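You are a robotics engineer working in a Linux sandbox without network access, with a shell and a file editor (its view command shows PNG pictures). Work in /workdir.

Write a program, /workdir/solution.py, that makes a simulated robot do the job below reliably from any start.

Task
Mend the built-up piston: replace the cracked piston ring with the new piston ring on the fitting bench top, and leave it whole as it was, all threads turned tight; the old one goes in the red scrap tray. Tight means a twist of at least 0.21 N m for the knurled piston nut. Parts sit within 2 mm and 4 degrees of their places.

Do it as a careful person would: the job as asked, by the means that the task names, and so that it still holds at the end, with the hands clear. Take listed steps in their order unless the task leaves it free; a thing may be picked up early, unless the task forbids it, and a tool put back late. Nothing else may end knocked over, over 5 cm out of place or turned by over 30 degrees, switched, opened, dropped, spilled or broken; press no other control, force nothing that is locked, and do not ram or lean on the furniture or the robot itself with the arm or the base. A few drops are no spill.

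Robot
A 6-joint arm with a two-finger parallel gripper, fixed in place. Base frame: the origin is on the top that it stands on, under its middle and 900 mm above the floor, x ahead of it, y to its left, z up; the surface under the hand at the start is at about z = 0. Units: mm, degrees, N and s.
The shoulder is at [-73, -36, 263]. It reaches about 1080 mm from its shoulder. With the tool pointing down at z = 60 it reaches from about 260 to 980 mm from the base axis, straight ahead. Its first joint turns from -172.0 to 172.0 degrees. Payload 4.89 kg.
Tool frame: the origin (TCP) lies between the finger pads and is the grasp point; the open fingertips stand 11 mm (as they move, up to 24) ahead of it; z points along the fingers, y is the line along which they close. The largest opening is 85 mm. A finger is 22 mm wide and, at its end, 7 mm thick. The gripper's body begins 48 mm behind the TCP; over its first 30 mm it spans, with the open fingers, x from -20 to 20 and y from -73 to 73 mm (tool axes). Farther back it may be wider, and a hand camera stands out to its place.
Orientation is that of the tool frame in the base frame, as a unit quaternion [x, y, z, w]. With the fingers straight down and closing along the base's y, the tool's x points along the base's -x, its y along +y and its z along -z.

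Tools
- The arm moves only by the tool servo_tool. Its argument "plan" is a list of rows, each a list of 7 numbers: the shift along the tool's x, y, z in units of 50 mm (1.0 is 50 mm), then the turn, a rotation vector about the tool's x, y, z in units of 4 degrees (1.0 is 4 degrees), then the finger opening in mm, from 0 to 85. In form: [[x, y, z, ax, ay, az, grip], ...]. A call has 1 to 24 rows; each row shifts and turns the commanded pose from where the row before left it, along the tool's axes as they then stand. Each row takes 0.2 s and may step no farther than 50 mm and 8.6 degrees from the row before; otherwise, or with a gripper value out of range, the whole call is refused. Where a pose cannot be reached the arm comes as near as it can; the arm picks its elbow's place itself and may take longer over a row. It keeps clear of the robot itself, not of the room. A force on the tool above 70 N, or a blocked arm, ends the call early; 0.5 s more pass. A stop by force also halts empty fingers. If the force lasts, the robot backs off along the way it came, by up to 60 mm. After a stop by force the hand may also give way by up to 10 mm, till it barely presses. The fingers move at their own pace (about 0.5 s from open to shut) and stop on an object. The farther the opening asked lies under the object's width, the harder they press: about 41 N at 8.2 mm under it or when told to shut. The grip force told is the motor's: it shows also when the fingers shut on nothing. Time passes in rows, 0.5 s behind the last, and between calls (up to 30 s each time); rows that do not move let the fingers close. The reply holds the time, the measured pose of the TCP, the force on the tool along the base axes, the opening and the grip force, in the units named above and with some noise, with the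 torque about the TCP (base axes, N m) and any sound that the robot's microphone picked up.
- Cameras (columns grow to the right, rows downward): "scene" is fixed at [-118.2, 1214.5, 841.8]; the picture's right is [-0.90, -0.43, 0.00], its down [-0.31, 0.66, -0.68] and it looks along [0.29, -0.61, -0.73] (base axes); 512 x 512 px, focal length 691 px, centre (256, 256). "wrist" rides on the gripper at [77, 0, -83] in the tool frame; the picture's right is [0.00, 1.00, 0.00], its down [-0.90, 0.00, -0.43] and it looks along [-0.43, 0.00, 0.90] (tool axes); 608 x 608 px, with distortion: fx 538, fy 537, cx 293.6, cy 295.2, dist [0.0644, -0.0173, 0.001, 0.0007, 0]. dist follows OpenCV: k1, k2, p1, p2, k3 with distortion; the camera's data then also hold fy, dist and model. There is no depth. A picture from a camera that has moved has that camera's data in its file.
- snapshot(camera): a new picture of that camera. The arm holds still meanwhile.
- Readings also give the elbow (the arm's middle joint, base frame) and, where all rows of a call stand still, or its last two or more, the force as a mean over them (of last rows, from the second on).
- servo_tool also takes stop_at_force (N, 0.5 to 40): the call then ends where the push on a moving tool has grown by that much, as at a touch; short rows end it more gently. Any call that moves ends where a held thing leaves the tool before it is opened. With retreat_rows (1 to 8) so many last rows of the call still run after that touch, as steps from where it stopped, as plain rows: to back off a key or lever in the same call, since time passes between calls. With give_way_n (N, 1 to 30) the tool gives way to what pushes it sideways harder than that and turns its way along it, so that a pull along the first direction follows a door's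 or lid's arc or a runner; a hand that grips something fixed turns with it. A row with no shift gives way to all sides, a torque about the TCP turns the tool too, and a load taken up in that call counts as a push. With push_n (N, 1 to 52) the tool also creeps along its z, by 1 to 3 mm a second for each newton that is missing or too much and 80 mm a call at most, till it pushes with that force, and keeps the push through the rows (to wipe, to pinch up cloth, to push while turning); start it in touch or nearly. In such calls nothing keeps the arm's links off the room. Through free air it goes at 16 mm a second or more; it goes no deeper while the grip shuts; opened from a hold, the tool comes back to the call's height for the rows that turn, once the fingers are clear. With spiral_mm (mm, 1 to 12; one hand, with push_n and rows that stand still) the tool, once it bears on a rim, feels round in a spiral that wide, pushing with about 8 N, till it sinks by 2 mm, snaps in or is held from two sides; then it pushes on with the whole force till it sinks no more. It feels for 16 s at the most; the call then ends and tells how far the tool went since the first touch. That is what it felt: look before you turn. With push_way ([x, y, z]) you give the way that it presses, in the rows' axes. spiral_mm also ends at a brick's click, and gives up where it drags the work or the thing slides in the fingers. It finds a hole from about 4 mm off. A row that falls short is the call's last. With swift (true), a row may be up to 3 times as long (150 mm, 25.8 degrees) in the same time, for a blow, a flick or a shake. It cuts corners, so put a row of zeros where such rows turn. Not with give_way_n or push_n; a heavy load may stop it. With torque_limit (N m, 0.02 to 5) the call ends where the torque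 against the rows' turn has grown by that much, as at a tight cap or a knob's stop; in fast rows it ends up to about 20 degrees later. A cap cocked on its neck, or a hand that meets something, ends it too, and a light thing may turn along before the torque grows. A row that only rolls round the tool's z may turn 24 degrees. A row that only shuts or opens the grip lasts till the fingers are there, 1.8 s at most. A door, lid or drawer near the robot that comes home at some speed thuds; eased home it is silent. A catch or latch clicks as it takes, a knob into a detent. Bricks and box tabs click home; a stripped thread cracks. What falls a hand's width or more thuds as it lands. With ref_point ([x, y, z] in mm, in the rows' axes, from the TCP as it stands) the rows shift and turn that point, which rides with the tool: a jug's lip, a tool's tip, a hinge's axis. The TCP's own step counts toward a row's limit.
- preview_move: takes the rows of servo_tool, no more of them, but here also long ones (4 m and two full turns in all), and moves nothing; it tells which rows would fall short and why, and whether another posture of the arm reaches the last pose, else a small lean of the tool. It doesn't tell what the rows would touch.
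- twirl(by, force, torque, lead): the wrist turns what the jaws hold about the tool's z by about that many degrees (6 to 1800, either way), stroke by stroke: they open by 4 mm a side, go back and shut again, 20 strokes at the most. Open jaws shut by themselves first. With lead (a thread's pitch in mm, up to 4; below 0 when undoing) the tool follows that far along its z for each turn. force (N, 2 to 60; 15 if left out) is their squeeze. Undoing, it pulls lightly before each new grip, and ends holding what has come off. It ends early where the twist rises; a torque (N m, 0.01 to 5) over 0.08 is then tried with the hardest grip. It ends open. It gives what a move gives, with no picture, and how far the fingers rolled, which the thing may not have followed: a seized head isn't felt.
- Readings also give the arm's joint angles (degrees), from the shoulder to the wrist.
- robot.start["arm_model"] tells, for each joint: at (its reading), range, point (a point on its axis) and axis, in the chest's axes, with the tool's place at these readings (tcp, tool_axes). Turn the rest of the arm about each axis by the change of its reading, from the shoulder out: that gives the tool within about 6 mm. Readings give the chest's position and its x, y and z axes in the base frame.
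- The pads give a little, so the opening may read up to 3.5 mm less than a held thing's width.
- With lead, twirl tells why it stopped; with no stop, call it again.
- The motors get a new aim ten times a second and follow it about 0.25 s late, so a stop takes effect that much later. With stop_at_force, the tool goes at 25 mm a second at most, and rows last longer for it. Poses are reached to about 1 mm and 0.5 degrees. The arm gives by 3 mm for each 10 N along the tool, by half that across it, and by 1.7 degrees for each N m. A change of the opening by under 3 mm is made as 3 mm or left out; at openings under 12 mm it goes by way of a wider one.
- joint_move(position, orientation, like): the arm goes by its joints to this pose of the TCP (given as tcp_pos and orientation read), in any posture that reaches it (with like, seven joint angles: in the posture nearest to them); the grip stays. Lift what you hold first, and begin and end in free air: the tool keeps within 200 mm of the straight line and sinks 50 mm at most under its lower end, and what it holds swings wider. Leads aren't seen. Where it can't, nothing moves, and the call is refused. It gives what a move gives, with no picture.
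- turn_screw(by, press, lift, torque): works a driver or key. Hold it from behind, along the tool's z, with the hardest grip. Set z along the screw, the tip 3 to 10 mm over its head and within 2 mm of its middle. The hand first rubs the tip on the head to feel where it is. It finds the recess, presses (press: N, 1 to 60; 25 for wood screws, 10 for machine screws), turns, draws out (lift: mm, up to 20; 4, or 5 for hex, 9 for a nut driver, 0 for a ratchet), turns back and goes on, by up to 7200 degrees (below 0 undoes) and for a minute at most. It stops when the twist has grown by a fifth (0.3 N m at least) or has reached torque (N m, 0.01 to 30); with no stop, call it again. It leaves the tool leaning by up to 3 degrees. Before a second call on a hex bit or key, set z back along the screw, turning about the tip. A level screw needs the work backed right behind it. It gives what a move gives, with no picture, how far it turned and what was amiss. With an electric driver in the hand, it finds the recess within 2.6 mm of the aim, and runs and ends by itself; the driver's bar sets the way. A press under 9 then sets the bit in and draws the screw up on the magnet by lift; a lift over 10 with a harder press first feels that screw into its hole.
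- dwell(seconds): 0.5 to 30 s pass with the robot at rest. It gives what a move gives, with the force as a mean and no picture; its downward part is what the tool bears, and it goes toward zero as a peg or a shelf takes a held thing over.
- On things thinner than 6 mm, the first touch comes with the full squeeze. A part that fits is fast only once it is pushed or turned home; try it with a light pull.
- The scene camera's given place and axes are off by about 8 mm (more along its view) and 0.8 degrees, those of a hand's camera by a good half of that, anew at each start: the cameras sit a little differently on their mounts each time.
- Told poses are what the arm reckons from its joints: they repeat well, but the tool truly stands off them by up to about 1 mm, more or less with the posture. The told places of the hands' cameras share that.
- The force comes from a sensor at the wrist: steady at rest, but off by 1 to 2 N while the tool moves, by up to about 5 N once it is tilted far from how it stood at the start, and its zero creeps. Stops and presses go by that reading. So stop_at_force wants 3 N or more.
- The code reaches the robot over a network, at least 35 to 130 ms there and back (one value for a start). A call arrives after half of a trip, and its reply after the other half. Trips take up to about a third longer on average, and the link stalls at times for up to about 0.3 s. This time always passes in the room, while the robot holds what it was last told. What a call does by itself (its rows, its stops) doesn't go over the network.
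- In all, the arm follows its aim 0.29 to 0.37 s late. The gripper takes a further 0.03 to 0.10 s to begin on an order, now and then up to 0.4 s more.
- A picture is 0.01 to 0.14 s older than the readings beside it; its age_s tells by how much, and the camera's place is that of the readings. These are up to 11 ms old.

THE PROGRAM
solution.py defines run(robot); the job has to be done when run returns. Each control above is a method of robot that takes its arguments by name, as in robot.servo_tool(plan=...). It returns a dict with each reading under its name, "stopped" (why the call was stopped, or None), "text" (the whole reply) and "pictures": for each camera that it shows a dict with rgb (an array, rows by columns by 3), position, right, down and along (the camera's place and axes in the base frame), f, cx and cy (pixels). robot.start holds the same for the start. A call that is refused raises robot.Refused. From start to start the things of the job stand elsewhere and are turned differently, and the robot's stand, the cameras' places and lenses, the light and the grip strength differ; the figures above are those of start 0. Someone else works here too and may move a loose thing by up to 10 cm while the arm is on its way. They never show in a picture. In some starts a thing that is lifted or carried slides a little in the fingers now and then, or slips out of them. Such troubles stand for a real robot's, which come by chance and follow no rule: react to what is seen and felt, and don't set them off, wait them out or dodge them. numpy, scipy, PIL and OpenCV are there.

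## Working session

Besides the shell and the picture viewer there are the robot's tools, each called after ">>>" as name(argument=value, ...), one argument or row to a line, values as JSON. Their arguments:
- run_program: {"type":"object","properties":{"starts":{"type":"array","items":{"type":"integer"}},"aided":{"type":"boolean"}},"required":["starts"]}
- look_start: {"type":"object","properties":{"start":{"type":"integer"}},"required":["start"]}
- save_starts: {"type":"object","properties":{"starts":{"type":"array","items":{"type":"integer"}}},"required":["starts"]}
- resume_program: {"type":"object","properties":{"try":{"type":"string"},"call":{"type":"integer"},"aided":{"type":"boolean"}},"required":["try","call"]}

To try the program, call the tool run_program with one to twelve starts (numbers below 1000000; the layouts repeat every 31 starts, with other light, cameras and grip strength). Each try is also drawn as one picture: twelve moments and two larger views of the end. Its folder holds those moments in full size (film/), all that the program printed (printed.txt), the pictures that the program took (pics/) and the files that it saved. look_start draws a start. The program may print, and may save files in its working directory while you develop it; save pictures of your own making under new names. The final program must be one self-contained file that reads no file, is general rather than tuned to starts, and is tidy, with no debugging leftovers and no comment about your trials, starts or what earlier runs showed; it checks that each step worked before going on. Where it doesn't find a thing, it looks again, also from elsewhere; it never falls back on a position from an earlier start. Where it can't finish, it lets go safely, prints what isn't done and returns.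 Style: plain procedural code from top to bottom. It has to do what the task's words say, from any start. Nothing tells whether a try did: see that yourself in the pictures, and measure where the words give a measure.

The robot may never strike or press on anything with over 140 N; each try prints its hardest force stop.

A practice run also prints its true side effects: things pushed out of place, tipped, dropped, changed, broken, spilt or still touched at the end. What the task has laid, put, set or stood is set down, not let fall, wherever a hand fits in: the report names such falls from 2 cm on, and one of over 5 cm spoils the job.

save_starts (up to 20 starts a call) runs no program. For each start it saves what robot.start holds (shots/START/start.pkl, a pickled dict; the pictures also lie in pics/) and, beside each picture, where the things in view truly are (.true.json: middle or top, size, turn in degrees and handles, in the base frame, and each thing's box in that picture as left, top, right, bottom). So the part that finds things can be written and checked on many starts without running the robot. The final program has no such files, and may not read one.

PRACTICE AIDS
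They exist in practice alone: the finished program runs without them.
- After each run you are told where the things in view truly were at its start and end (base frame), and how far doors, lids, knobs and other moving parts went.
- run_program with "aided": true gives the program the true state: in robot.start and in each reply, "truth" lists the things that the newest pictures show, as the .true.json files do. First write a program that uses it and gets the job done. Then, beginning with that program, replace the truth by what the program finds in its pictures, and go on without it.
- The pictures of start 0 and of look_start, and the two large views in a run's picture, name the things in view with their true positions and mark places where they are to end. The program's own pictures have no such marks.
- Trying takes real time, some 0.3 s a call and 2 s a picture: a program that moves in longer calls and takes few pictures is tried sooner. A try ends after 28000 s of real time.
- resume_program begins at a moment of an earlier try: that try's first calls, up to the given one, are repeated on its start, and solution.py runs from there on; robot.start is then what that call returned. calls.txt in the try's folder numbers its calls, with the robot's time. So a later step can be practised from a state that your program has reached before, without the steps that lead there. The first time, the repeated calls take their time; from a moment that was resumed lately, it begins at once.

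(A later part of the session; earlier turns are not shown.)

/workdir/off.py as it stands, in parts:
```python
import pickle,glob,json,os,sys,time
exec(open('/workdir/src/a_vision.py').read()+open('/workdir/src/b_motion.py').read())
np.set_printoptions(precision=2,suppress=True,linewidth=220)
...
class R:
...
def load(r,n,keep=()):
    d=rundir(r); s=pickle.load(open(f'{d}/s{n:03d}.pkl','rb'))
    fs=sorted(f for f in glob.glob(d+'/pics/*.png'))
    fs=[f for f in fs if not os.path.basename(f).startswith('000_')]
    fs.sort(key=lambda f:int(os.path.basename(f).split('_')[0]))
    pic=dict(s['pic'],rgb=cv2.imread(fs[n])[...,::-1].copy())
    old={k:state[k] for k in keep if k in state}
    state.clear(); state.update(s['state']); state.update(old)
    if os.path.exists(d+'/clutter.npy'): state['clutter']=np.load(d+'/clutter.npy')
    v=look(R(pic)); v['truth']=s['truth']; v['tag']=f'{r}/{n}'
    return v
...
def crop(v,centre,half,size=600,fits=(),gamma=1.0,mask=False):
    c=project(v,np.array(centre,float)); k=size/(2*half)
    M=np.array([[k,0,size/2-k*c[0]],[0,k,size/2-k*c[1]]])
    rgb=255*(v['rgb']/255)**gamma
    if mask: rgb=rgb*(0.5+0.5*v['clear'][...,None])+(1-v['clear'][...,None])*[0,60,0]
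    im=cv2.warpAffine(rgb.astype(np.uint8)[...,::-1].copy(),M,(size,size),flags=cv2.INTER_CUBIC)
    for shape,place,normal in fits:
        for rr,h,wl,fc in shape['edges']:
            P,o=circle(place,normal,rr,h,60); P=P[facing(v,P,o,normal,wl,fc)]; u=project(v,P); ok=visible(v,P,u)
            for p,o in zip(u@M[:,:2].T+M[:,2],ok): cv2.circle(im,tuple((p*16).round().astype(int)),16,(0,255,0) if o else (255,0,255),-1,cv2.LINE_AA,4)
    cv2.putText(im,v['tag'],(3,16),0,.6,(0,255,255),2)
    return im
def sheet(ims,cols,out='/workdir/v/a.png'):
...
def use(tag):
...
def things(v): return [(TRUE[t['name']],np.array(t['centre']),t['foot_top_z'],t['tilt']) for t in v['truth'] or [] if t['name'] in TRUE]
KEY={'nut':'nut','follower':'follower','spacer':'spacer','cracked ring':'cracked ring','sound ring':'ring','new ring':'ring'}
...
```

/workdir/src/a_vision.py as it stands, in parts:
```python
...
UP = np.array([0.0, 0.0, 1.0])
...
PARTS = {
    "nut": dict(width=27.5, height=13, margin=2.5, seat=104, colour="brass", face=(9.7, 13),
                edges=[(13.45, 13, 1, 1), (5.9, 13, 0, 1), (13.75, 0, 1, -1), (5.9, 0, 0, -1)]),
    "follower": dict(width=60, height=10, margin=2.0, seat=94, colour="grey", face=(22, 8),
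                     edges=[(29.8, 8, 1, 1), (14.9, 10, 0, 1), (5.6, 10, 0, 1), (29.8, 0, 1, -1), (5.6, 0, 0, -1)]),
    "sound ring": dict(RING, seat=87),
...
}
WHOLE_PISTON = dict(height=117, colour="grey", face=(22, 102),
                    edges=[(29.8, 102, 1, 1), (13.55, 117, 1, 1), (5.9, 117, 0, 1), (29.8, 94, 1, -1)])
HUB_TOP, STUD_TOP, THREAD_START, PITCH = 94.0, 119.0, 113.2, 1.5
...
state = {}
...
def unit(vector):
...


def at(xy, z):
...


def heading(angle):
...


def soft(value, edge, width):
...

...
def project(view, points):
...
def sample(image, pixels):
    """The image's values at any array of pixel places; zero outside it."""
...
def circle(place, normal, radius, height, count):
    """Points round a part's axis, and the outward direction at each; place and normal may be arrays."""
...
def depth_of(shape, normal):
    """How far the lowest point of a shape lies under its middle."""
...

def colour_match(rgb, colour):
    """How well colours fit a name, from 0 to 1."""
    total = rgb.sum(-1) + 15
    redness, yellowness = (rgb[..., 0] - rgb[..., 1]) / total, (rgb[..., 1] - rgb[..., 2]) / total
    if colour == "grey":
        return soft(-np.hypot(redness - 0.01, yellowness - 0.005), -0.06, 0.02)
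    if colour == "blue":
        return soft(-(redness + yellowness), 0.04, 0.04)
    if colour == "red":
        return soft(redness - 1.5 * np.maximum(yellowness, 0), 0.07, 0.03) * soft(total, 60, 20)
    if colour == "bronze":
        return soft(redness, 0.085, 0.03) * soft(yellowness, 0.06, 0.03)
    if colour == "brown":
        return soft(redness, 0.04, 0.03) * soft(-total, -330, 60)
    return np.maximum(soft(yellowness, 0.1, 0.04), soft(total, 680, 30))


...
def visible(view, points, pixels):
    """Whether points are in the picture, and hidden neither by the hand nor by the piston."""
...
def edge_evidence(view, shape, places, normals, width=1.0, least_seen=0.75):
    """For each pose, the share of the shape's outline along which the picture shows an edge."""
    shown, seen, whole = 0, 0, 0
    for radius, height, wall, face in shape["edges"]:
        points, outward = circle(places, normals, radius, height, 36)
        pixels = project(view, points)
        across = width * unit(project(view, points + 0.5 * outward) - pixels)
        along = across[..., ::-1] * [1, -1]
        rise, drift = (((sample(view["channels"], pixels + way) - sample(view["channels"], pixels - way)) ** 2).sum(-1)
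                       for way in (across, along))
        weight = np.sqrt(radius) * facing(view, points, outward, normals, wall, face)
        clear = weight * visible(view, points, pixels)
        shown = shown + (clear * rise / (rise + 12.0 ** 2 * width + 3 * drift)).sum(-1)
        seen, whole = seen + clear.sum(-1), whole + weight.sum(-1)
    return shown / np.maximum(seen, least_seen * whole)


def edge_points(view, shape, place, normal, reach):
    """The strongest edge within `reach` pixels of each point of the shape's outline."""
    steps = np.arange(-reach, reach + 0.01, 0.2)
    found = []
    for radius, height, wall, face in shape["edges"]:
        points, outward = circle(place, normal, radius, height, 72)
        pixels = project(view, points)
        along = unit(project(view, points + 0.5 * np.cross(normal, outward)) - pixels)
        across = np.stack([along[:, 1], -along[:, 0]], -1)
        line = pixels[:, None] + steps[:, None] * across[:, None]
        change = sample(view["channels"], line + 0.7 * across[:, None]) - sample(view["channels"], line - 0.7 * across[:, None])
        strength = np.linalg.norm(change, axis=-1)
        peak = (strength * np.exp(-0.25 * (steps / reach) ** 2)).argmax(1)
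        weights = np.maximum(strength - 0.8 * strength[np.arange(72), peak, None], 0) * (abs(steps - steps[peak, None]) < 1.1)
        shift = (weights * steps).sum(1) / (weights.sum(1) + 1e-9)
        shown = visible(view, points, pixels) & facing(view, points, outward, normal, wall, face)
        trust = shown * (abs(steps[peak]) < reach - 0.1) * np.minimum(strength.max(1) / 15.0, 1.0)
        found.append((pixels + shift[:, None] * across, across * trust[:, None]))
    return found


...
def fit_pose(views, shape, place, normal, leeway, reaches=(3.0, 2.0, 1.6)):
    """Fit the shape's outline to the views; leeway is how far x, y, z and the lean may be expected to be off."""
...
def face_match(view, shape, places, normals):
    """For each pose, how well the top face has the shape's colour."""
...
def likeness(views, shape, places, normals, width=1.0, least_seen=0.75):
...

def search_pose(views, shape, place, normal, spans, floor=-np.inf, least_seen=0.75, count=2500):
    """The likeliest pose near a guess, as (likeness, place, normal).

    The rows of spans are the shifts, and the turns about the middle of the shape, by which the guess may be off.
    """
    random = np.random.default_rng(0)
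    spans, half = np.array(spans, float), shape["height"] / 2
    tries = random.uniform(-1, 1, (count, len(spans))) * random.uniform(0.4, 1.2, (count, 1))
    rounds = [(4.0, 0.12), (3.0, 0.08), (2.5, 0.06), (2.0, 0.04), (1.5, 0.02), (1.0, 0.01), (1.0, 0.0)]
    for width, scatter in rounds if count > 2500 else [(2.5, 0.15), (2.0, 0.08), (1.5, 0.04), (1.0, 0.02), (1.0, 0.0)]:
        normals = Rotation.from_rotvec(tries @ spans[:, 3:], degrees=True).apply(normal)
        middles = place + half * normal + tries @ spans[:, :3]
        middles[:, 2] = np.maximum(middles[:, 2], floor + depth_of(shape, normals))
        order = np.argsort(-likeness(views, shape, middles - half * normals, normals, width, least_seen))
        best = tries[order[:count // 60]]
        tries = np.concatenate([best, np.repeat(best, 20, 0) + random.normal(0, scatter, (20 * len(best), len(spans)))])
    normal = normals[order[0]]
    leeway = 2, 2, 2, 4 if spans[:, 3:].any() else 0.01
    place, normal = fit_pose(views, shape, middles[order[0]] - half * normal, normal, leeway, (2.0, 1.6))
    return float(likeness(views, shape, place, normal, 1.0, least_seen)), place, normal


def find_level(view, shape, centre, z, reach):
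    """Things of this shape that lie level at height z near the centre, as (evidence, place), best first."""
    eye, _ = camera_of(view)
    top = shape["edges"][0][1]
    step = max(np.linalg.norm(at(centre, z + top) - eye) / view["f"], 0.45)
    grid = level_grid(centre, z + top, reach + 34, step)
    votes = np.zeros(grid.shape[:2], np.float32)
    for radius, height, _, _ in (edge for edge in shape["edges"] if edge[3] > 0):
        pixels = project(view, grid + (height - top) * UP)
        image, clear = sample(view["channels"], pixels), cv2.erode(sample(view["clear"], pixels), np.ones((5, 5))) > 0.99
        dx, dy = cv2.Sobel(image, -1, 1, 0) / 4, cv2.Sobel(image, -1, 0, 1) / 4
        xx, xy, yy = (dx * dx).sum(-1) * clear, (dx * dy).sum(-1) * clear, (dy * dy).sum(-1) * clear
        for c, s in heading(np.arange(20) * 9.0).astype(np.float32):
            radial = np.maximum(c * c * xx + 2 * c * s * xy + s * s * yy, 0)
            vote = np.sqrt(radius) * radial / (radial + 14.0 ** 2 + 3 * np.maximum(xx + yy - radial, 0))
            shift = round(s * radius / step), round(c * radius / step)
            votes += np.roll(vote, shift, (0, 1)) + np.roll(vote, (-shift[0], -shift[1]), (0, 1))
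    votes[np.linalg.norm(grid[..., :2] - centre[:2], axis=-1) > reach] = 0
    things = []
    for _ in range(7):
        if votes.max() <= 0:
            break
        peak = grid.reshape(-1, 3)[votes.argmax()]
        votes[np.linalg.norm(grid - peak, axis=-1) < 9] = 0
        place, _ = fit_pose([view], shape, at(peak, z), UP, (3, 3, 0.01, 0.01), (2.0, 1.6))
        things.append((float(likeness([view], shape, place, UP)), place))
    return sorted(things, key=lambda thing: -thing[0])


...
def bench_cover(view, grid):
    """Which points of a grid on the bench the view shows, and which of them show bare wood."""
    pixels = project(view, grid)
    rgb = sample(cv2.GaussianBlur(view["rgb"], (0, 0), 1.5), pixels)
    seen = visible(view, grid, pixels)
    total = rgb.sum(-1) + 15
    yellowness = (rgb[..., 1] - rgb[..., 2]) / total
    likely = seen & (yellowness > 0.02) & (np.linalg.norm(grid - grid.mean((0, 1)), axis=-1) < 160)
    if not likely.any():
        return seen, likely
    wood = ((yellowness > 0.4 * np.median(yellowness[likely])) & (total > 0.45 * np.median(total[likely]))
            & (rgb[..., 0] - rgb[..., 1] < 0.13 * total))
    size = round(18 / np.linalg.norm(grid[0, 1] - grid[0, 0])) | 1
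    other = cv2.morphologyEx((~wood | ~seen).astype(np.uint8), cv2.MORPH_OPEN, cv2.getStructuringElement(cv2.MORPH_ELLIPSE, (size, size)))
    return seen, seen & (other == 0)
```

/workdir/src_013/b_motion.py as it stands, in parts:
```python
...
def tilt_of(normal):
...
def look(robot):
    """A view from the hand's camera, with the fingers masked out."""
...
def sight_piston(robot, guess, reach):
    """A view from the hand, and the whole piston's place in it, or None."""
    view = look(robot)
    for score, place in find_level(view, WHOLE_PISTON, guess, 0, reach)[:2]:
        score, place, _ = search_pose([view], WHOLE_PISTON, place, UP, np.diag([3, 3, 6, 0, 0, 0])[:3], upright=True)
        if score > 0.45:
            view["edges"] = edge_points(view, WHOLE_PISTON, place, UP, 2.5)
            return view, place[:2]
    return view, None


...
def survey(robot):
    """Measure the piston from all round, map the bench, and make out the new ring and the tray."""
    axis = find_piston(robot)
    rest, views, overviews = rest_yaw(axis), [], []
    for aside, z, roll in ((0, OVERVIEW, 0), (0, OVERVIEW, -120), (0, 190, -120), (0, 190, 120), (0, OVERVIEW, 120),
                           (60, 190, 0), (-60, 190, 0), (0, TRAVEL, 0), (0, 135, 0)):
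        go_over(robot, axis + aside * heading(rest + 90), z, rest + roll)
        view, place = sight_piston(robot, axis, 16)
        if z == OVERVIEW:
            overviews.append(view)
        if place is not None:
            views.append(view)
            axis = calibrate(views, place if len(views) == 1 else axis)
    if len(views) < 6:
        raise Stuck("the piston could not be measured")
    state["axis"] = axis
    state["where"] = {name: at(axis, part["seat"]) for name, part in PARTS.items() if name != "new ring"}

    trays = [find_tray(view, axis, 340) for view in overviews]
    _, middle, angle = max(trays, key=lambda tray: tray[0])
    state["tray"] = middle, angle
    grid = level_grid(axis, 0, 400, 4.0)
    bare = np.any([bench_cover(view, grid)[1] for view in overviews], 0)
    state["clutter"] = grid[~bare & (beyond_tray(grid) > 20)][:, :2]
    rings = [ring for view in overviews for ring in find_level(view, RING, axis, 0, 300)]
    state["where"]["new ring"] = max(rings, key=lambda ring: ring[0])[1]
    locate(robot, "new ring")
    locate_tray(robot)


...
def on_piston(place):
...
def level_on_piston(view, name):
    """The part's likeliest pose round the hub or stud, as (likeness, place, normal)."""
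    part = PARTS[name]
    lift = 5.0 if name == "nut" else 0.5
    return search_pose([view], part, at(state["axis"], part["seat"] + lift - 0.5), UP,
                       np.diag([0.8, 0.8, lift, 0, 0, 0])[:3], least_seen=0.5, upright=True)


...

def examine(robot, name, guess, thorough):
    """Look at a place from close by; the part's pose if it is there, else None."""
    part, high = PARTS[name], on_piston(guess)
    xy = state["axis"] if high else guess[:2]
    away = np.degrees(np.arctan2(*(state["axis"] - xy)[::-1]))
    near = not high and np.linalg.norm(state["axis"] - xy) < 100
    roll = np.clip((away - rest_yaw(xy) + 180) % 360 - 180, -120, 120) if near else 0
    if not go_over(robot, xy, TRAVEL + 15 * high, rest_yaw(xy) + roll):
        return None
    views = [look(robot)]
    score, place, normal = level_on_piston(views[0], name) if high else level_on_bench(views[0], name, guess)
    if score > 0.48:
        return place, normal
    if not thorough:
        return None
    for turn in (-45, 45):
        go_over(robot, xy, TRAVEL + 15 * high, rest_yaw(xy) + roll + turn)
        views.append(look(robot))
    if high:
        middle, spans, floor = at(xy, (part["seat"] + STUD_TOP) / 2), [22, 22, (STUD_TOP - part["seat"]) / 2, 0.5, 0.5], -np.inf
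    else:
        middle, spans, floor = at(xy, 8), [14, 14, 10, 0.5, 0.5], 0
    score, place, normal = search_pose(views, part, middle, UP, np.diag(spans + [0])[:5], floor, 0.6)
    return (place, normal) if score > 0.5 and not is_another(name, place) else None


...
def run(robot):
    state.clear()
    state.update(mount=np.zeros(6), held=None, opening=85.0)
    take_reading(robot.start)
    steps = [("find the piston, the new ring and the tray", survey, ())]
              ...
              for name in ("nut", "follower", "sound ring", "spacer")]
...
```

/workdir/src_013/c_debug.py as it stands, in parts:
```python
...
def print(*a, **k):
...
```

```bash
cd /workdir && sed -i 's/P=P\[facing(v,P,o,normal,wl,fc)\]; u=project(v,P); ok=visible(v,P,u)/f=facing(v,P,o,normal,wl,fc); u=project(v,P); ok=visible(v,P,u)[f]; u=u[f]/' off.py && python3 t16.py | cut -c1-240
```

```text
0 nut 0.32 [ 3.49  2.55 -1.24] 88.47721624124733 [-0.38 -0.92  0.03] [-54.37   9.64  13.  ] [['0.34', '0.42', '0.44'], ['0.28', '0.34', '0.35'], ['0.32', '0.41', '0.42']] ['0.94', '0.84', '0.72']
13 nut 0.30 [ 0.21 -0.18  1.63] 81.77589894834105 [ 0.99 -0.08  0.14] [-5.68 64.17 14.  ] [['0.32', '0.39', '0.42'], ['0.30', '0.35', '0.42'], ['0.28', '0.33', '0.29']] ['0.67', '0.68', '0.69']
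6 sound ring 0.28 [-0.8   0.52  0.22] 36.685632393410046 [0.5  0.32 0.8 ] [12.85  7.27 89.  ] [['0.26', '0.25', '0.22'], ['0.36', '0.36', '0.31'], ['0.23', '0.22', '0.21']] ['0.34', '0.59', '0.23']
15 sound ring 0.62 [ 0.94 -0.72 -0.32] 35.01307924953128 [-0.55 -0.16  0.82] [-15.09  -2.94  90.  ] [['0.64', '0.66', '0.61'], ['0.62', '0.62', '0.56'], ['0.59', '0.59', '0.52']] ['0.80', '0.78', '0.79']
         417200 function calls (417177 primitive calls) in 2.546 seconds

   Ordered by: internal time
   List reduced from 205 to 8 due to restriction <8>

   ncalls  tottime  percall  cumtime  percall filename:lineno(function)
     5946    0.761    0.000    0.761    0.000 {method 'reduce' of 'numpy.ufunc' objects}
      114    0.470    0.004    1.014    0.009 <string>:171(visible)
     1866    0.255    0.000    0.372    0.000 <string>:80(project)
     1771    0.147    0.000    0.410    0.000 <string>:107(circle)
      468    0.139    0.000    0.139    0.000 {remap}
       18    0.076    0.004    1.880    0.104 <string>:189(edge_evidence)
       96    0.060    0.001    0.235    0.002 <string>:183(facing)
```

View /workdir/v/a.png

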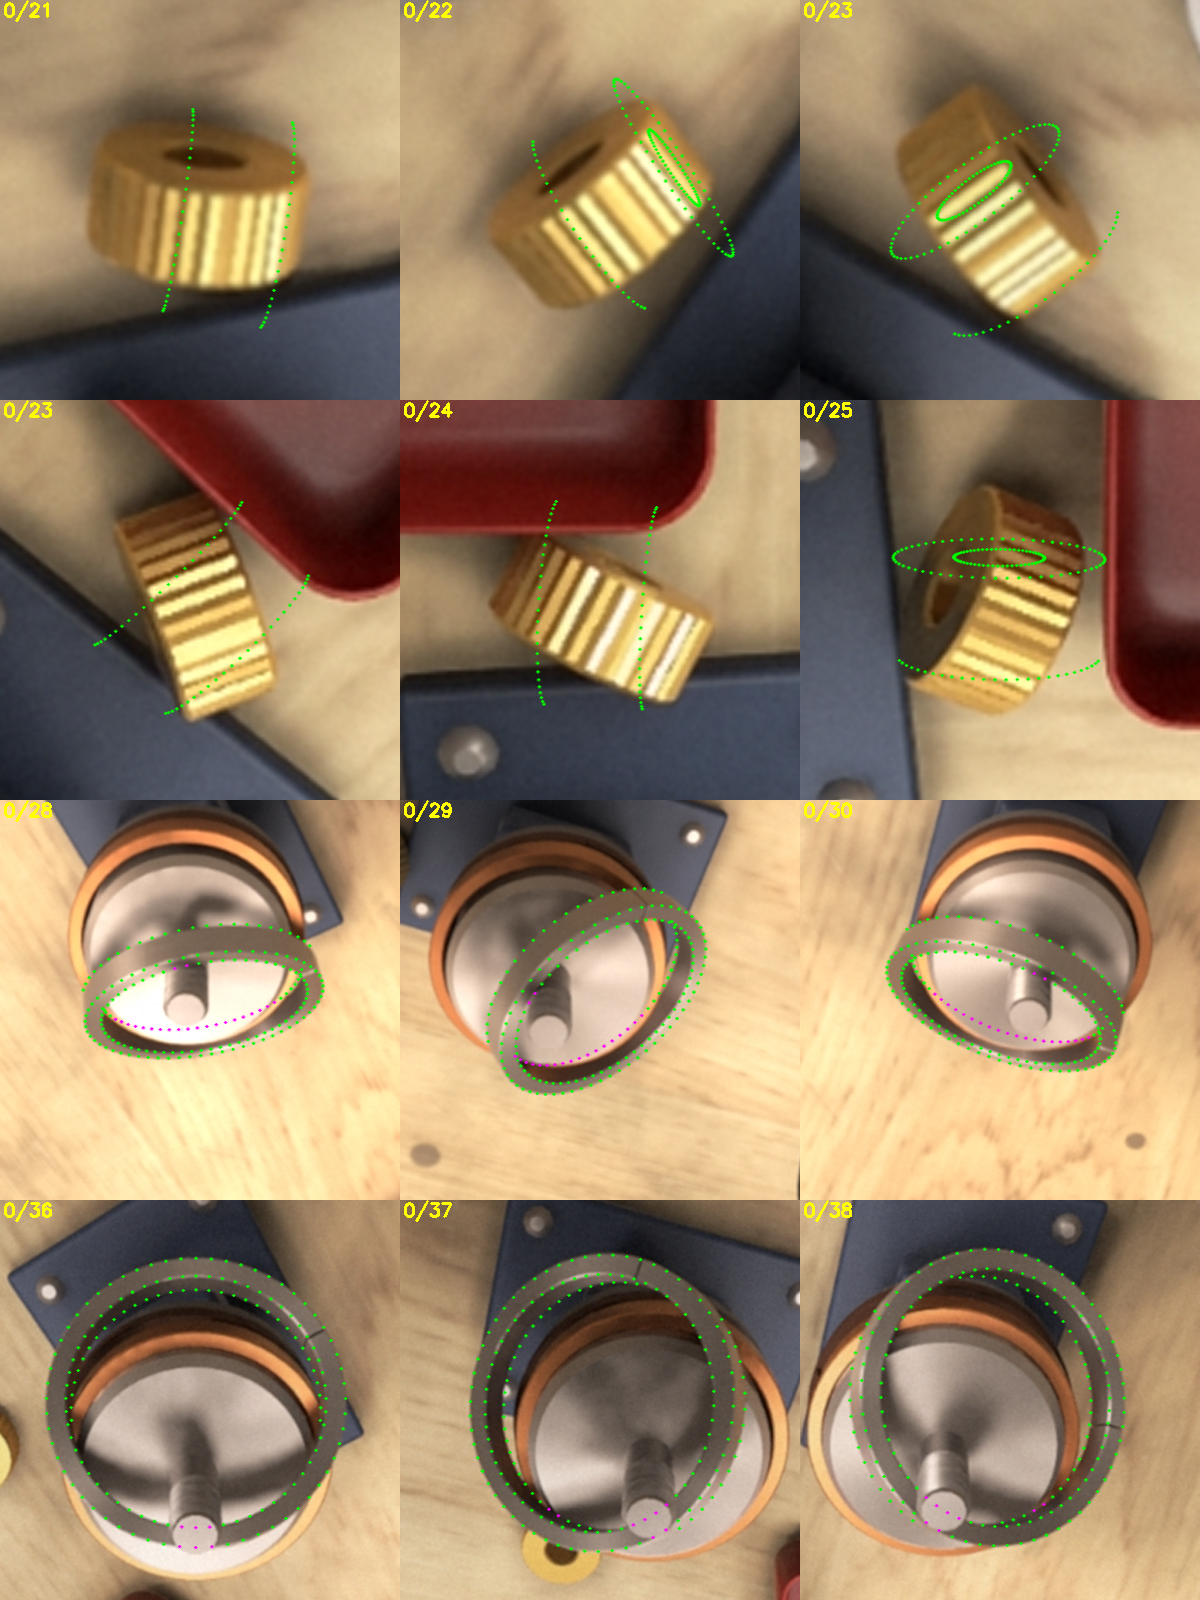

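```bash
cd /workdir && python3 - <<'E'
p='src/a_vision.py'; s=open(p).read()
def rep(a,b):
    global s
    assert s.count(a)==1,(a,s.count(a))
    s=s.replace(a,b)
a=s.index('def search_pose'); b=s.index('def find_level')
s=s[:a]+'''def search_pose(views, shape, places, normals, spans, least_seen=0.75):
    """The likeliest pose near one guess or many, as (likeness, place, normal).

    The rows of spans are the changes of place and normal by which a guess may be off.
    """
    random = np.random.default_rng(0)
    poses = np.hstack([places, normals])
    if poses.ndim == 1:
        poses = poses + (random.uniform(-1, 1, (2500, len(spans))) * random.uniform(0.2, 1.2, (2500, 1))) @ spans
    for width, scatter in ((2.5, 0.15), (2.0, 0.08), (1.5, 0.04), (1.0, 0.02), (1.0, 0.0)):
        best = poses[np.argsort(-likeness(views, shape, poses[:, :3], unit(poses[:, 3:]), width, least_seen))[:40]]
        poses = np.concatenate([best, np.repeat(best, 20, 0) + random.normal(0, scatter, (800, len(spans))) @ spans])
    leeway = 2, 2, 2, 4 if spans[:, 3:].any() else 0.01
    place, normal = fit_pose(views, shape, best[0, :3], unit(best[0, 3:]), leeway, (2.0, 1.6))
    return float(likeness(views, shape, place, normal, 1.0, least_seen)), place, normal


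'''+s[b:]
rep('''        across = width * unit(project(view, points + 0.5 * outward) - pixels)
        along = across[..., ::-1] * [1, -1]
''','''        if shape.get("ridged"):
            along = width * unit(project(view, points + 0.5 * normals[..., None, :]) - pixels)
        else:
            along = width * unit(np.roll(pixels, 1, -2) - np.roll(pixels, -1, -2))
        across = along[..., ::-1] * [1, -1]
''')
rep('''WHOLE_PISTON = dict(height=117, colour''','''KNURL = dict(PARTS["nut"], ridged=True, face=(13, 6.5), edges=[(13.6, height, 1, 0) for height in (1, 4, 9, 12)])
WHOLE_PISTON = dict(colour''')
rep('''face=(22, 102),
                    edges=[(29.8, 102''','''face=(22, 102),
                    edges=[(29.8, 102''')
open(p,'w').write(s)
p='src/b_motion.py'; s=open(p).read()
rep("np.diag([3, 3, 6, 0, 0, 0])[:3], upright=True)","np.diag([3, 3, 6, 0, 0, 0])[:3])")
rep("np.diag([0.8, 0.8, lift, 0, 0, 0])[:3], least_seen=0.5, upright=True)","np.diag([0.8, 0.8, lift, 0, 0, 0])[:3], 0.5)")
rep('''def examine(''','''def lying_askew(views, shape, guess, least_tilt, most_tilt):
    """The shape's likeliest pose in a range of tilts, hanging on the piston or lying near a place below it."""
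    random, count, half = np.random.default_rng(0), 5000, shape["height"] / 2
    downhill, tilt = heading(random.uniform(0, 360, count)), heading(random.uniform(least_tilt, most_tilt, count))
    normals = np.column_stack([downhill * tilt[:, 1:], tilt[:, 0]])
    if on_piston(guess):
        xy = state["axis"] + downhill * random.uniform(0, 22, (count, 1))
        z = half + random.uniform(shape["seat"] - 2, max(shape["seat"] + 18, HUB_TOP + 6), count)
    else:
        xy = guess[:2] + random.normal(0, 4, (count, 2))
        z = depth_of(shape, normals) + np.maximum(random.uniform(-12, 10, count), 0)
    return search_pose(views, shape, np.column_stack([xy, z]) - half * normals, normals, np.diag([10] * 3 + [0.4] * 3), 0.6)


def examine(''')
open(p,'w').write(s)
E
cat > t15.py <<'E'
exec(open('/workdir/off.py').read())
from multiprocessing import Pool
cases=[(0,20,'nut',None),(0,23,'nut',(90.5,682.8)),(1,25,'follower',None),(1,28,'follower',(133.2,651.3)),(2,48,'new ring',None),(4,21,'nut',None),(4,30,'follower',None),
(4,33,'follower',(192.8,547.9)),(4,52,'cracked ring',None),(4,56,'cracked ring',(164.2,650)),(6,30,'sound ring',None),(13,21,'nut',None),(13,25,'nut',(135.5,641.8)),(13,25,'nut',(139,635)),(15,26,'follower',None),(15,38,'sound ring',None),
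(15,43,'sound ring',(533.5,235.4)),(18,21,'nut',None),(18,35,'sound ring',None),(18,38,'sound ring',(636,-210.6)),(18,57,'cracked ring',(561.3,-192.2)),(18,69,'new ring',None),
(1,28,'nut',(179.6,655)),(4,33,'nut',(182,673))]
def one(c):
    cv2.setNumThreads(1)
    st,n,name,g=c; use(f'013_start{st}')
    views=[load(0,k) for k in (n-2,n-1,n)]
    part=PARTS[name]; t=time.time(); out=[]
    lies=[(part,0,50)]+([] if g is None else {'follower':[(part,150,180)],'nut':[(KNURL,55,90)]}.get(name,[]))
    for shape,lo,hi in lies:
        sc,pl,nr=lying_askew(views,shape,at(state['axis'],94) if g is None else at(g,0),lo,hi)
        m=pl+part['height']/2*nr
        tr=[(np.linalg.norm(c-m),tl) for v in views for k,c,_,tl in things(v) if k==KEY[name]]
        out.append('%.2f z %5.1f tilt %3.0f dir %4.0f truth d %s'%(sc,m[2],tilt_of(nr),np.degrees(np.arctan2(nr[1],nr[0])),'%.1f tilt %d'%min(tr) if tr else '-'))
    return f'{st:2d}/{n} {name:12s} {"high" if g is None else "low "} {time.time()-t:4.1f}s '+' | '.join(out)
with Pool(2) as p: print('\n'.join(p.map(one,cases)))
E
python3 t15.py
```

```text
 0/20 nut          high  2.3s 0.25 z 105.8 tilt  28 dir -112 truth d 108.0 tilt 90
 0/23 nut          low   4.9s 0.37 z  10.0 tilt  11 dir -180 truth d 3.5 tilt 90 | 0.43 z  13.9 tilt  81 dir  163 truth d 1.9 tilt 90
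 1/25 follower     high  2.8s 0.32 z  93.0 tilt  46 dir -125 truth d 132.2 tilt 180
 1/28 follower     low   5.3s 0.46 z   5.9 tilt   3 dir    8 truth d 1.3 tilt 180 | 0.68 z   4.8 tilt 179 dir -178 truth d 0.9 tilt 180
 2/48 new ring     high  2.3s 0.61 z  89.5 tilt  35 dir   36 truth d 0.6 tilt 35
 4/21 nut          high  2.3s 0.19 z 102.9 tilt  22 dir -161 truth d 112.1 tilt 27
 4/30 follower     high  2.8s 0.46 z  92.1 tilt   1 dir  -72 truth d 121.5 tilt 171
 4/33 follower     low   5.4s 0.51 z   8.4 tilt  12 dir  -61 truth d 1.8 tilt 171 | 0.78 z   7.7 tilt 171 dir  115 truth d 1.3 tilt 171
 4/52 cracked ring high  2.4s 0.77 z  88.6 tilt  42 dir   -6 truth d 1.5 tilt 42
 4/56 cracked ring low   2.4s 0.18 z  14.4 tilt  21 dir   27 truth d 77.9 tilt 42
 6/30 sound ring   high  2.6s 0.33 z  85.3 tilt   8 dir -156 truth d 15.3 tilt 36
13/21 nut          high  2.3s 0.20 z 106.3 tilt  33 dir -161 truth d 112.5 tilt 77
13/25 nut          low   4.9s 0.35 z  15.4 tilt  32 dir  -43 truth d 4.9 tilt 77 | 0.52 z  14.2 tilt  69 dir -126 truth d 2.9 tilt 77
13/25 nut          low   5.5s 0.34 z  13.9 tilt  24 dir  -57 truth d 4.8 tilt 77 | 0.53 z  13.7 tilt  69 dir -126 truth d 3.1 tilt 77
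15/26 follower     high  3.3s 0.39 z  90.6 tilt  43 dir -144 truth d 287.8 tilt 180
15/38 sound ring   high  2.3s 0.63 z  89.7 tilt  35 dir -164 truth d 1.2 tilt 35
15/43 sound ring   low   2.4s 0.14 z   8.7 tilt  19 dir  -84 truth d 84.2 tilt 35
18/21 nut          high  2.3s 0.79 z 109.9 tilt   7 dir  -22 truth d 1.2 tilt 7
18/35 sound ring   high  2.7s 0.35 z  83.3 tilt  17 dir   84 truth d 166.1 tilt 0
18/38 sound ring   low   2.2s 0.78 z   3.9 tilt   1 dir  -46 truth d 1.0 tilt 0
18/57 cracked ring low   2.3s 0.76 z   8.6 tilt   9 dir  -65 truth d 1.7 tilt 171
18/69 new ring     high  2.4s 0.36 z  68.8 tilt   5 dir   64 truth d 242.0 tilt 180
 1/28 nut          low   4.8s 0.81 z   6.6 tilt   1 dir  -11 truth d 1.7 tilt 0 | 0.27 z  13.0 tilt  53 dir -179 truth d 6.6 tilt 0
 4/33 nut          low   4.7s 0.66 z  12.1 tilt  27 dir   55 truth d 0.8 tilt 27 | 0.30 z  11.1 tilt  72 dir -167 truth d 3.3 tilt 27
```

```bash
cd /workdir && cat > t17.py <<'E'
exec(open('/workdir/off.py').read())
tags=sorted(os.path.basename(d) for r in ('011','012','013') for d in glob.glob(f'/workdir/runs/{r}_start*'))
def chroma(rgb):
    t=rgb.sum(-1)+15; return np.array([(rgb[...,0]-rgb[...,1])/t,(rgb[...,1]-rgb[...,2])/t,t/1000]).T
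for tag in tags:
    use(tag); load(0,10); ax=state['axis']; ring=state['where']['new ring']
    out=[]
    vs=[load(0,k,keep=('mount',)) for k in (1,2,3,4,5,8)]
    c=[np.median(sample(v['rgb'],project(v,circle(at(ax,0),UP,22,102,24)[0])),0) for v in vs]
    v=load(0,10); r=np.median(sample(v['rgb'],project(v,circle(ring,UP,28.2,7,24)[0])),0)
    ch=chroma(np.array(c))
    print('%-12s'%tag,(ch.mean(0)*1000).round(),(ch.std(0)*1000).round(),'ring',(chroma(r)*1000).round())
E
python3 t17.py
```

```text
011_start1   [  2. -18. 283.] [ 4. 12. 13.] ring [ -1. -13. 600.]
011_start3   [ 14.  21. 332.] [ 2. 12. 22.] ring [ 18.  30. 373.]
011_start4   [ 34.  24. 312.] [ 2.  6. 19.] ring [ 33.  31. 655.]
011_start5   [ 16.   4. 331.] [ 4.  6. 26.] ring [ 10.   9. 686.]
011_start6   [ 43.  27. 357.] [ 5. 10. 34.] ring [  4.  26. 755.]
011_start7   [ 35.  19. 298.] [ 4.  5. 15.] ring [ 31.  27. 612.]
011_start8   [ 17.  14. 348.] [ 3.  5. 14.] ring [ 15.  22. 659.]
011_start9   [ 19.  18. 313.] [ 5.  8. 11.] ring [ 17.  20. 631.]
012_start10  [ 13.  16. 359.] [ 2.  3. 30.] ring [  1.  15. 765.]
012_start11  [ 31.  20. 302.] [ 2.  8. 16.] ring [ 28.  26. 632.]
012_start12  [  9.  -1. 318.] [ 3.  6. 14.] ring [ 11.   8. 539.]
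012_start13  [ 24.  23. 363.] [ 5.  5. 23.] ring [ 12.  22. 697.]
012_start14  [ 41.  27. 335.] [ 6.  8. 39.] ring [ 30.  26. 715.]
012_start15  [ 36.  20. 323.] [ 3. 16. 35.] ring [ 23.  16. 687.]
012_start16  [ 18.  -4. 280.] [ 7. 10. 20.] ring [ 17.   2. 599.]
012_start17  [ 21.   7. 244.] [ 3.  6. 20.] ring [ 23.  16. 479.]
012_start18  [ 38.  16. 389.] [ 3. 17. 24.] ring [ 36.  14. 697.]
012_start19  [ 19.  19. 315.] [ 3. 17. 19.] ring [ 16.  17. 657.]
012_start31  [ 14.   6. 340.] [ 4.  7. 39.] ring [ 14.  14. 603.]
012_start33  [ 33.  27. 314.] [ 4.  7. 20.] ring [ 19.  27. 696.]
013_start0   [ 20.  14. 400.] [ 3.  7. 26.] ring [ 10.  15. 700.]
013_start1   [  3. -19. 284.] [ 5. 10. 16.] ring [  0.  -9. 556.]
013_start13  [ 23.  23. 360.] [ 6.  8. 26.] ring [ 15.  21. 664.]
013_start15  [ 35.  20. 321.] [ 2. 16. 39.] ring [ 23.  19. 667.]
013_start18  [ 38.  14. 393.] [ 7. 12. 23.] ring [ 33.  15. 715.]
013_start2   [ 11.   6. 287.] [ 8. 12. 21.] ring [  6.   7. 601.]
013_start4   [ 35.  23. 311.] [ 5.  4. 22.] ring [ 33.  31. 661.]
013_start6   [ 43.  27. 350.] [ 4. 11. 38.] ring [  4.  26. 755.]
```

```bash
cd /workdir && cat > t16.py <<'E'
exec(open('/workdir/off.py').read())
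st,n,name=6,30,'sound ring'
use(f'013_start{st}')
views=[load(0,k) for k in (n-2,n-1,n)]
part=PARTS[name]
c,tl=[(c,tl) for k,c,_,tl in things(views[0]) if k==KEY[name] and tl>20][0]
nr=unit(np.array([0.5,0.32,0.8]))
sc,pl,nr=search_pose(views,part,c-part['height']/2*nr,nr,np.diag([2,2,2,.1,.1,.1]),0.6)
print(st,name,'%.2f'%sc,pl+part['height']/2*nr-c,tilt_of(nr),nr,[ ['%.2f'%edge_evidence(v,part,pl,nr,w,0.6) for w in (1,2.5,4)] for v in views],['%.2f'%face_match(v,part,pl,nr) for v in views])
for e in part['edges']: print(e,['%.2f'%edge_evidence(v,dict(edges=[e]),pl,nr,1,0.1) for v in views])
for v in views:
    rgb=np.median(sample(v['rgb'],project(v,circle(pl,nr,28.2,7,24)[0])),0); t=rgb.sum()+15; print(rgb,(rgb[0]-rgb[1])/t,(rgb[1]-rgb[2])/t)
E
python3 t16.py
```

```text
6 sound ring 0.45 [-0.79  0.53  0.21] 36.71725236743177 [0.5  0.32 0.8 ] [['0.65', '0.67', '0.63'], ['0.65', '0.67', '0.63'], ['0.64', '0.63', '0.60']] ['0.34', '0.59', '0.23']
(30.15, 7, 1, 1) ['0.62', '0.61', '0.61']
(26.25, 7, -1, 1) ['0.78', '0.71', '0.72']
(30.25, 0, 1, -1) ['0.46', '0.59', '0.51']
(26.3, 0, -1, -1) ['0.58', '0.65', '0.68']
[160.48 131.88 111.34] 0.0683096 0.04903947
[144.77 124.7  107.73] 0.051153596 0.043274138
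[154.56 123.06 100.01] 0.08022803 0.05870853
```

```bash
cd /workdir && python3 - <<'E'
p='src/a_vision.py'; s=open(p).read()
def rep(a,b):
    global s
    assert s.count(a)==1,(a,s.count(a))
    s=s.replace(a,b)
rep("for width, scatter in ((2.5, 0.15), (2.0, 0.08), (1.5, 0.04), (1.0, 0.02), (1.0, 0.0)):","for width, scatter in ((3.5, 0.2), (2.5, 0.15), (2.0, 0.08), (1.5, 0.04), (1.0, 0.02), (1.0, 0.0)):")
rep('''def colour_match(rgb, colour):
    """How well colours fit a name, from 0 to 1."""
    total = rgb.sum(-1) + 15
    redness, yellowness = (rgb[..., 0] - rgb[..., 1]) / total, (rgb[..., 1] - rgb[..., 2]) / total
    if colour == "grey":
        return soft(-np.hypot(redness - 0.01, yellowness - 0.005), -0.06, 0.02)
''','''def tints(rgb):
    """Colours as redness, yellowness and brightness."""
    total = rgb.sum(-1) + 15
    return (rgb[..., 0] - rgb[..., 1]) / total, (rgb[..., 1] - rgb[..., 2]) / total, total


def colour_match(rgb, colour):
    """How well colours fit a name, from 0 to 1."""
    redness, yellowness, total = tints(rgb)
    if colour == "grey":
        return soft(-np.hypot(redness - state["grey"][0], yellowness - state["grey"][1]), -0.06, 0.02)
''')
rep('''    rgb = sample(cv2.GaussianBlur(view["rgb"], (0, 0), 1.5), pixels)
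    seen = visible(view, grid, pixels)
    total = rgb.sum(-1) + 15
    yellowness = (rgb[..., 1] - rgb[..., 2]) / total
''','''    redness, yellowness, total = tints(sample(cv2.GaussianBlur(view["rgb"], (0, 0), 1.5), pixels))
    seen = visible(view, grid, pixels)
''')
rep('''    wood = ((yellowness > 0.4 * np.median(yellowness[likely])) & (total > 0.45 * np.median(total[likely]))
            & (rgb[..., 0] - rgb[..., 1] < 0.13 * total))''','''    wood = (yellowness > 0.4 * np.median(yellowness[likely])) & (total > 0.45 * np.median(total[likely])) & (redness < 0.13)''')
open(p,'w').write(s)
p='src/b_motion.py'; s=open(p).read()
rep('''    state["axis"] = axis
''','''    state["axis"] = axis
    steel = circle(at(axis, 0), UP, *WHOLE_PISTON["face"], 24)[0]
    state["grey"] = tints(np.median([sample(view["rgb"], project(view, steel)) for view in views], (0, 1)))[:2]
''')
rep("state.update(mount=np.zeros(6), held=None, opening=85.0)","state.update(mount=np.zeros(6), grey=(0.01, 0.005), held=None, opening=85.0)")
rep("np.random.default_rng(0), 5000,","np.random.default_rng(0), 8000,")
open(p,'w').write(s)
p='off.py'; s=open(p).read()
rep("    v=look(R(pic));","    if 'grey' not in state: state['grey']=grey_of(d,fs)\n    v=look(R(pic));")
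s+='''
_G={}
def grey_of(d,fs):
    if d not in _G:
        keep=dict(state); st=pickle.load(open(f'{d}/s010.pkl','rb'))['state']; state.update(st); c=[]
        for k in range(1,9):
            s=pickle.load(open(f'{d}/s{k:03d}.pkl','rb')); v=dict(s['pic'],on_hand=True)
            c.append(sample(cv2.imread(fs[k])[...,::-1].astype(np.float32),project(v,circle(at(st['axis'],0),UP,22,102,24)[0])))
        _G[d]=tints(np.median(c,(0,1)))[:2]; state.clear(); state.update(keep)
    return _G[d]
'''
open(p,'w').write(s)
E
python3 t15.py; cat t8.py t11.py | head -70
```

```text
 0/20 nut          high  5.4s 0.26 z 103.5 tilt  24 dir -112 truth d 106.0 tilt 90
 0/23 nut          low  11.2s 0.37 z   9.8 tilt  11 dir  178 truth d 3.7 tilt 90 | 0.35 z  11.6 tilt  52 dir -113 truth d 5.3 tilt 90
 1/25 follower     high  5.9s 0.44 z  86.9 tilt  37 dir -120 truth d 126.3 tilt 180
 1/28 follower     low  13.3s 0.47 z   5.8 tilt   3 dir    9 truth d 1.3 tilt 180 | 0.69 z   4.8 tilt 179 dir -180 truth d 0.9 tilt 180
 2/48 new ring     high  4.5s 0.60 z  89.5 tilt  35 dir   36 truth d 0.6 tilt 35
 4/21 nut          high  6.4s 0.26 z 101.0 tilt  18 dir  -99 truth d 110.7 tilt 27
 4/30 follower     high  7.5s 0.49 z  86.8 tilt  38 dir  -98 truth d 117.0 tilt 171
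 4/33 follower     low  14.8s 0.52 z   8.4 tilt  12 dir  -61 truth d 1.8 tilt 171 | 0.79 z   7.7 tilt 171 dir  115 truth d 1.3 tilt 171
 4/52 cracked ring high  5.5s 0.77 z  88.6 tilt  42 dir   -6 truth d 1.5 tilt 42
 4/56 cracked ring low   6.5s 0.18 z  12.8 tilt  20 dir   29 truth d 79.5 tilt 42
 6/30 sound ring   high  5.9s 0.61 z  89.2 tilt  37 dir   33 truth d 1.0 tilt 36
13/21 nut          high  5.6s 0.27 z 100.9 tilt  11 dir -143 truth d 108.5 tilt 77
13/25 nut          low  12.0s 0.34 z   9.2 tilt  28 dir  -94 truth d 6.7 tilt 77 | 0.53 z  14.2 tilt  65 dir -128 truth d 3.2 tilt 77
13/25 nut          low  11.8s 0.34 z   9.1 tilt  28 dir  -94 truth d 6.7 tilt 77 | 0.56 z  12.9 tilt  67 dir -127 truth d 3.6 tilt 77
15/26 follower     high  7.6s 0.45 z  86.2 tilt  34 dir -162 truth d 283.3 tilt 180
15/38 sound ring   high  5.8s 0.70 z  89.7 tilt  35 dir -164 truth d 1.2 tilt 35
15/43 sound ring   low   5.4s 0.17 z  16.5 tilt  30 dir  -90 truth d 77.9 tilt 35
18/21 nut          high  5.4s 0.79 z 109.9 tilt   7 dir  -22 truth d 1.2 tilt 7
18/35 sound ring   high  6.3s 0.38 z  83.4 tilt  18 dir  -16 truth d 162.9 tilt 0
18/38 sound ring   low   5.6s 0.77 z   3.9 tilt   1 dir  -47 truth d 1.0 tilt 0
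18/57 cracked ring low   5.9s 0.76 z   8.6 tilt   9 dir  -65 truth d 1.7 tilt 171
18/69 new ring     high  6.0s 0.36 z  67.5 tilt   4 dir   20 truth d 241.5 tilt 180
 1/28 nut          low  12.2s 0.81 z   6.6 tilt   1 dir  -13 truth d 1.7 tilt 0 | 0.26 z  12.5 tilt  53 dir -177 truth d 6.0 tilt 0
 4/33 nut          low   9.7s 0.66 z  12.2 tilt  27 dir   55 truth d 0.8 tilt 27 | 0.33 z  17.5 tilt  58 dir  -42 truth d 14.0 tilt 27
from off import *
import off
# compare channel variants: likeness of present vs absent things
def variant(v,gamma,chroma,scale):
    rgb=v['rgb']
    g=255*((rgb+8)/263)**gamma*scale
    mix=np.array([[0.33,0.34,0.33],[chroma,-chroma,0],[0,chroma,-chroma]],np.float32)
    return dict(v,channels=cv2.GaussianBlur(g.astype(np.float32)@mix.T,(0,0),0.8))
V=[(1,1,1),(1,1.8,1),(0.5,1,1.3),(0.5,1.5,1.3),(0.5,2,1.3),(0.3,1.5,2.0)]
print(V)
for tag,n in(('010_start0',30),('010_start1',31),('010_start2',31),('010_start3',33)):
    use(tag); v=load(0,n); print(tag,'tray',np.median(v['rgb'].reshape(-1,3),0),[round(level_on_bench(variant(v,*x),'cracked ring',state['where']['cracked ring'])[0],2) for x in V])
for tag in ('010_start0','010_start1','010_start2','010_start3'):
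    use(tag); print(tag)
    for n in range(10,npics(0)):
        v=load(0,n); tcp,ax=tool_pose()
        if state['held'] or abs(tcp[2]-170)>3 or np.linalg.norm(tcp[:2]-state['axis'])>3: continue
        top=max([(f[0],k) for k,c,f,t in things(v) if np.linalg.norm(c[:2]-state['axis'])<5] or [(0,'none')])
        k=top[1] if top[1]!='ring' else ('sound ring' if top[0]>80 else 'new ring')
        above={'nut':None,'follower':'nut','sound ring':'follower','spacer':'sound ring','cracked ring':'spacer','new ring':'spacer'}.get(k)
        if k=='none': continue
        print('  ',n,'%-14s'%k,' '.join('%.2f/%.2f'%(level_on_piston(variant(v,*x),k)[0],level_on_piston(variant(v,*x),above)[0] if above else 0) for x in V))
from off import *
for tag,ns in (('011_start6',(45,)),('011_start9',(45,)),('011_start7',(48,45)),('011_start1',(42,45)),('011_start3',(42,45)),('011_start8',(16,47))):
    use(tag)
    for n in ns:
        v=load(0,n); h0=state['hold'][0]; pic=dict(v); pic['rgb']=v['rgb'].astype(np.uint8)
        measure_hold(R(pic)); print(tag,n,state['held'],h0,state['hold'])
```

```bash
cd /workdir && python3 - <<'E'
p='src/a_vision.py'; s=open(p).read()
def rep(a,b):
    global s
    assert s.count(a)==1,(a,s.count(a))
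    s=s.replace(a,b)
rep('''        if shape.get("ridged"):
            along = width * unit(project(view, points + 0.5 * normals[..., None, :]) - pixels)
        else:
            along = width * unit(np.roll(pixels, 1, -2) - np.roll(pixels, -1, -2))
''','''        if face:
            along = width * unit(np.roll(pixels, 1, -2) - np.roll(pixels, -1, -2))
        else:
            along = width * unit(project(view, points + 0.5 * normals[..., None, :]) - pixels)
''')
rep("trust = shown * (abs(","trust = abs(face) * shown * (abs(")
rep('''KNURL = dict(PARTS["nut"], ridged=True, face=(13, 6.5), edges=[(13.6, height, 1, 0) for height in (1, 4, 9, 12)])''',
'''KNURL = dict(PARTS["nut"], edges=PARTS["nut"]["edges"] + [(13.6, height, 1, 0) for height in (2.5, 6.5, 10.5)])''')
open(p,'w').write(s)
E
cat > t18.py <<'E'
exec(open('/workdir/off.py').read())
ims=[]
for st,n,g in [(0,23,(90.5,682.8)),(0,23,(94,676)),(13,25,(135.5,641.8)),(4,33,(182,673))]:
    use(f'013_start{st}')
    views=[load(0,k) for k in (n-2,n-1,n)]
    sc,pl,nr=lying_askew(views,KNURL,at(g,0),55,90)
    m=pl+6.5*nr
    c,tl=[(c,tl) for k,c,_,tl in things(views[0]) if k=='nut'][0]
    print(st,'%.2f'%sc,m-c,tilt_of(nr),tl,np.degrees(np.arctan2(nr[1],nr[0])),[['%.2f'%edge_evidence(v,dict(edges=E),pl,nr,1,0.6) for v in views] for E in (KNURL['edges'][:4],KNURL['edges'][4:])],['%.2f'%face_match(v,KNURL,pl,nr) for v in views])
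    ims+=[crop(v,c,50,300,[(PARTS['nut'],pl,nr)]) for v in views]
sheet(ims,6)
E
python3 t18.py
```

```text
0 0.60 [ 0.06 -0.4   0.31] 90.56006487222035 90 159.4671678599084 [['0.64', '0.62', '0.62'], ['0.59', '0.62', '0.63']] ['0.96', '0.92', '0.87']
0 0.60 [ 0.08 -0.39  0.2 ] 90.52340408196076 90 159.43316608822803 [['0.63', '0.62', '0.62'], ['0.59', '0.62', '0.63']] ['0.96', '0.92', '0.87']
13 0.57 [-0.15 -1.38 -0.29] 77.19855846127722 77 -121.25359675197097 [['0.72', '0.67', '0.66'], ['0.62', '0.75', '0.65']] ['0.53', '0.82', '0.66']
4 0.32 [ 1.23 -5.44 -1.83] 93.4627936514842 27 143.97817597027557 [['0.34', '0.39', '0.36'], ['0.33', '0.36', '0.26']] ['0.92', '0.80', '0.94']
```

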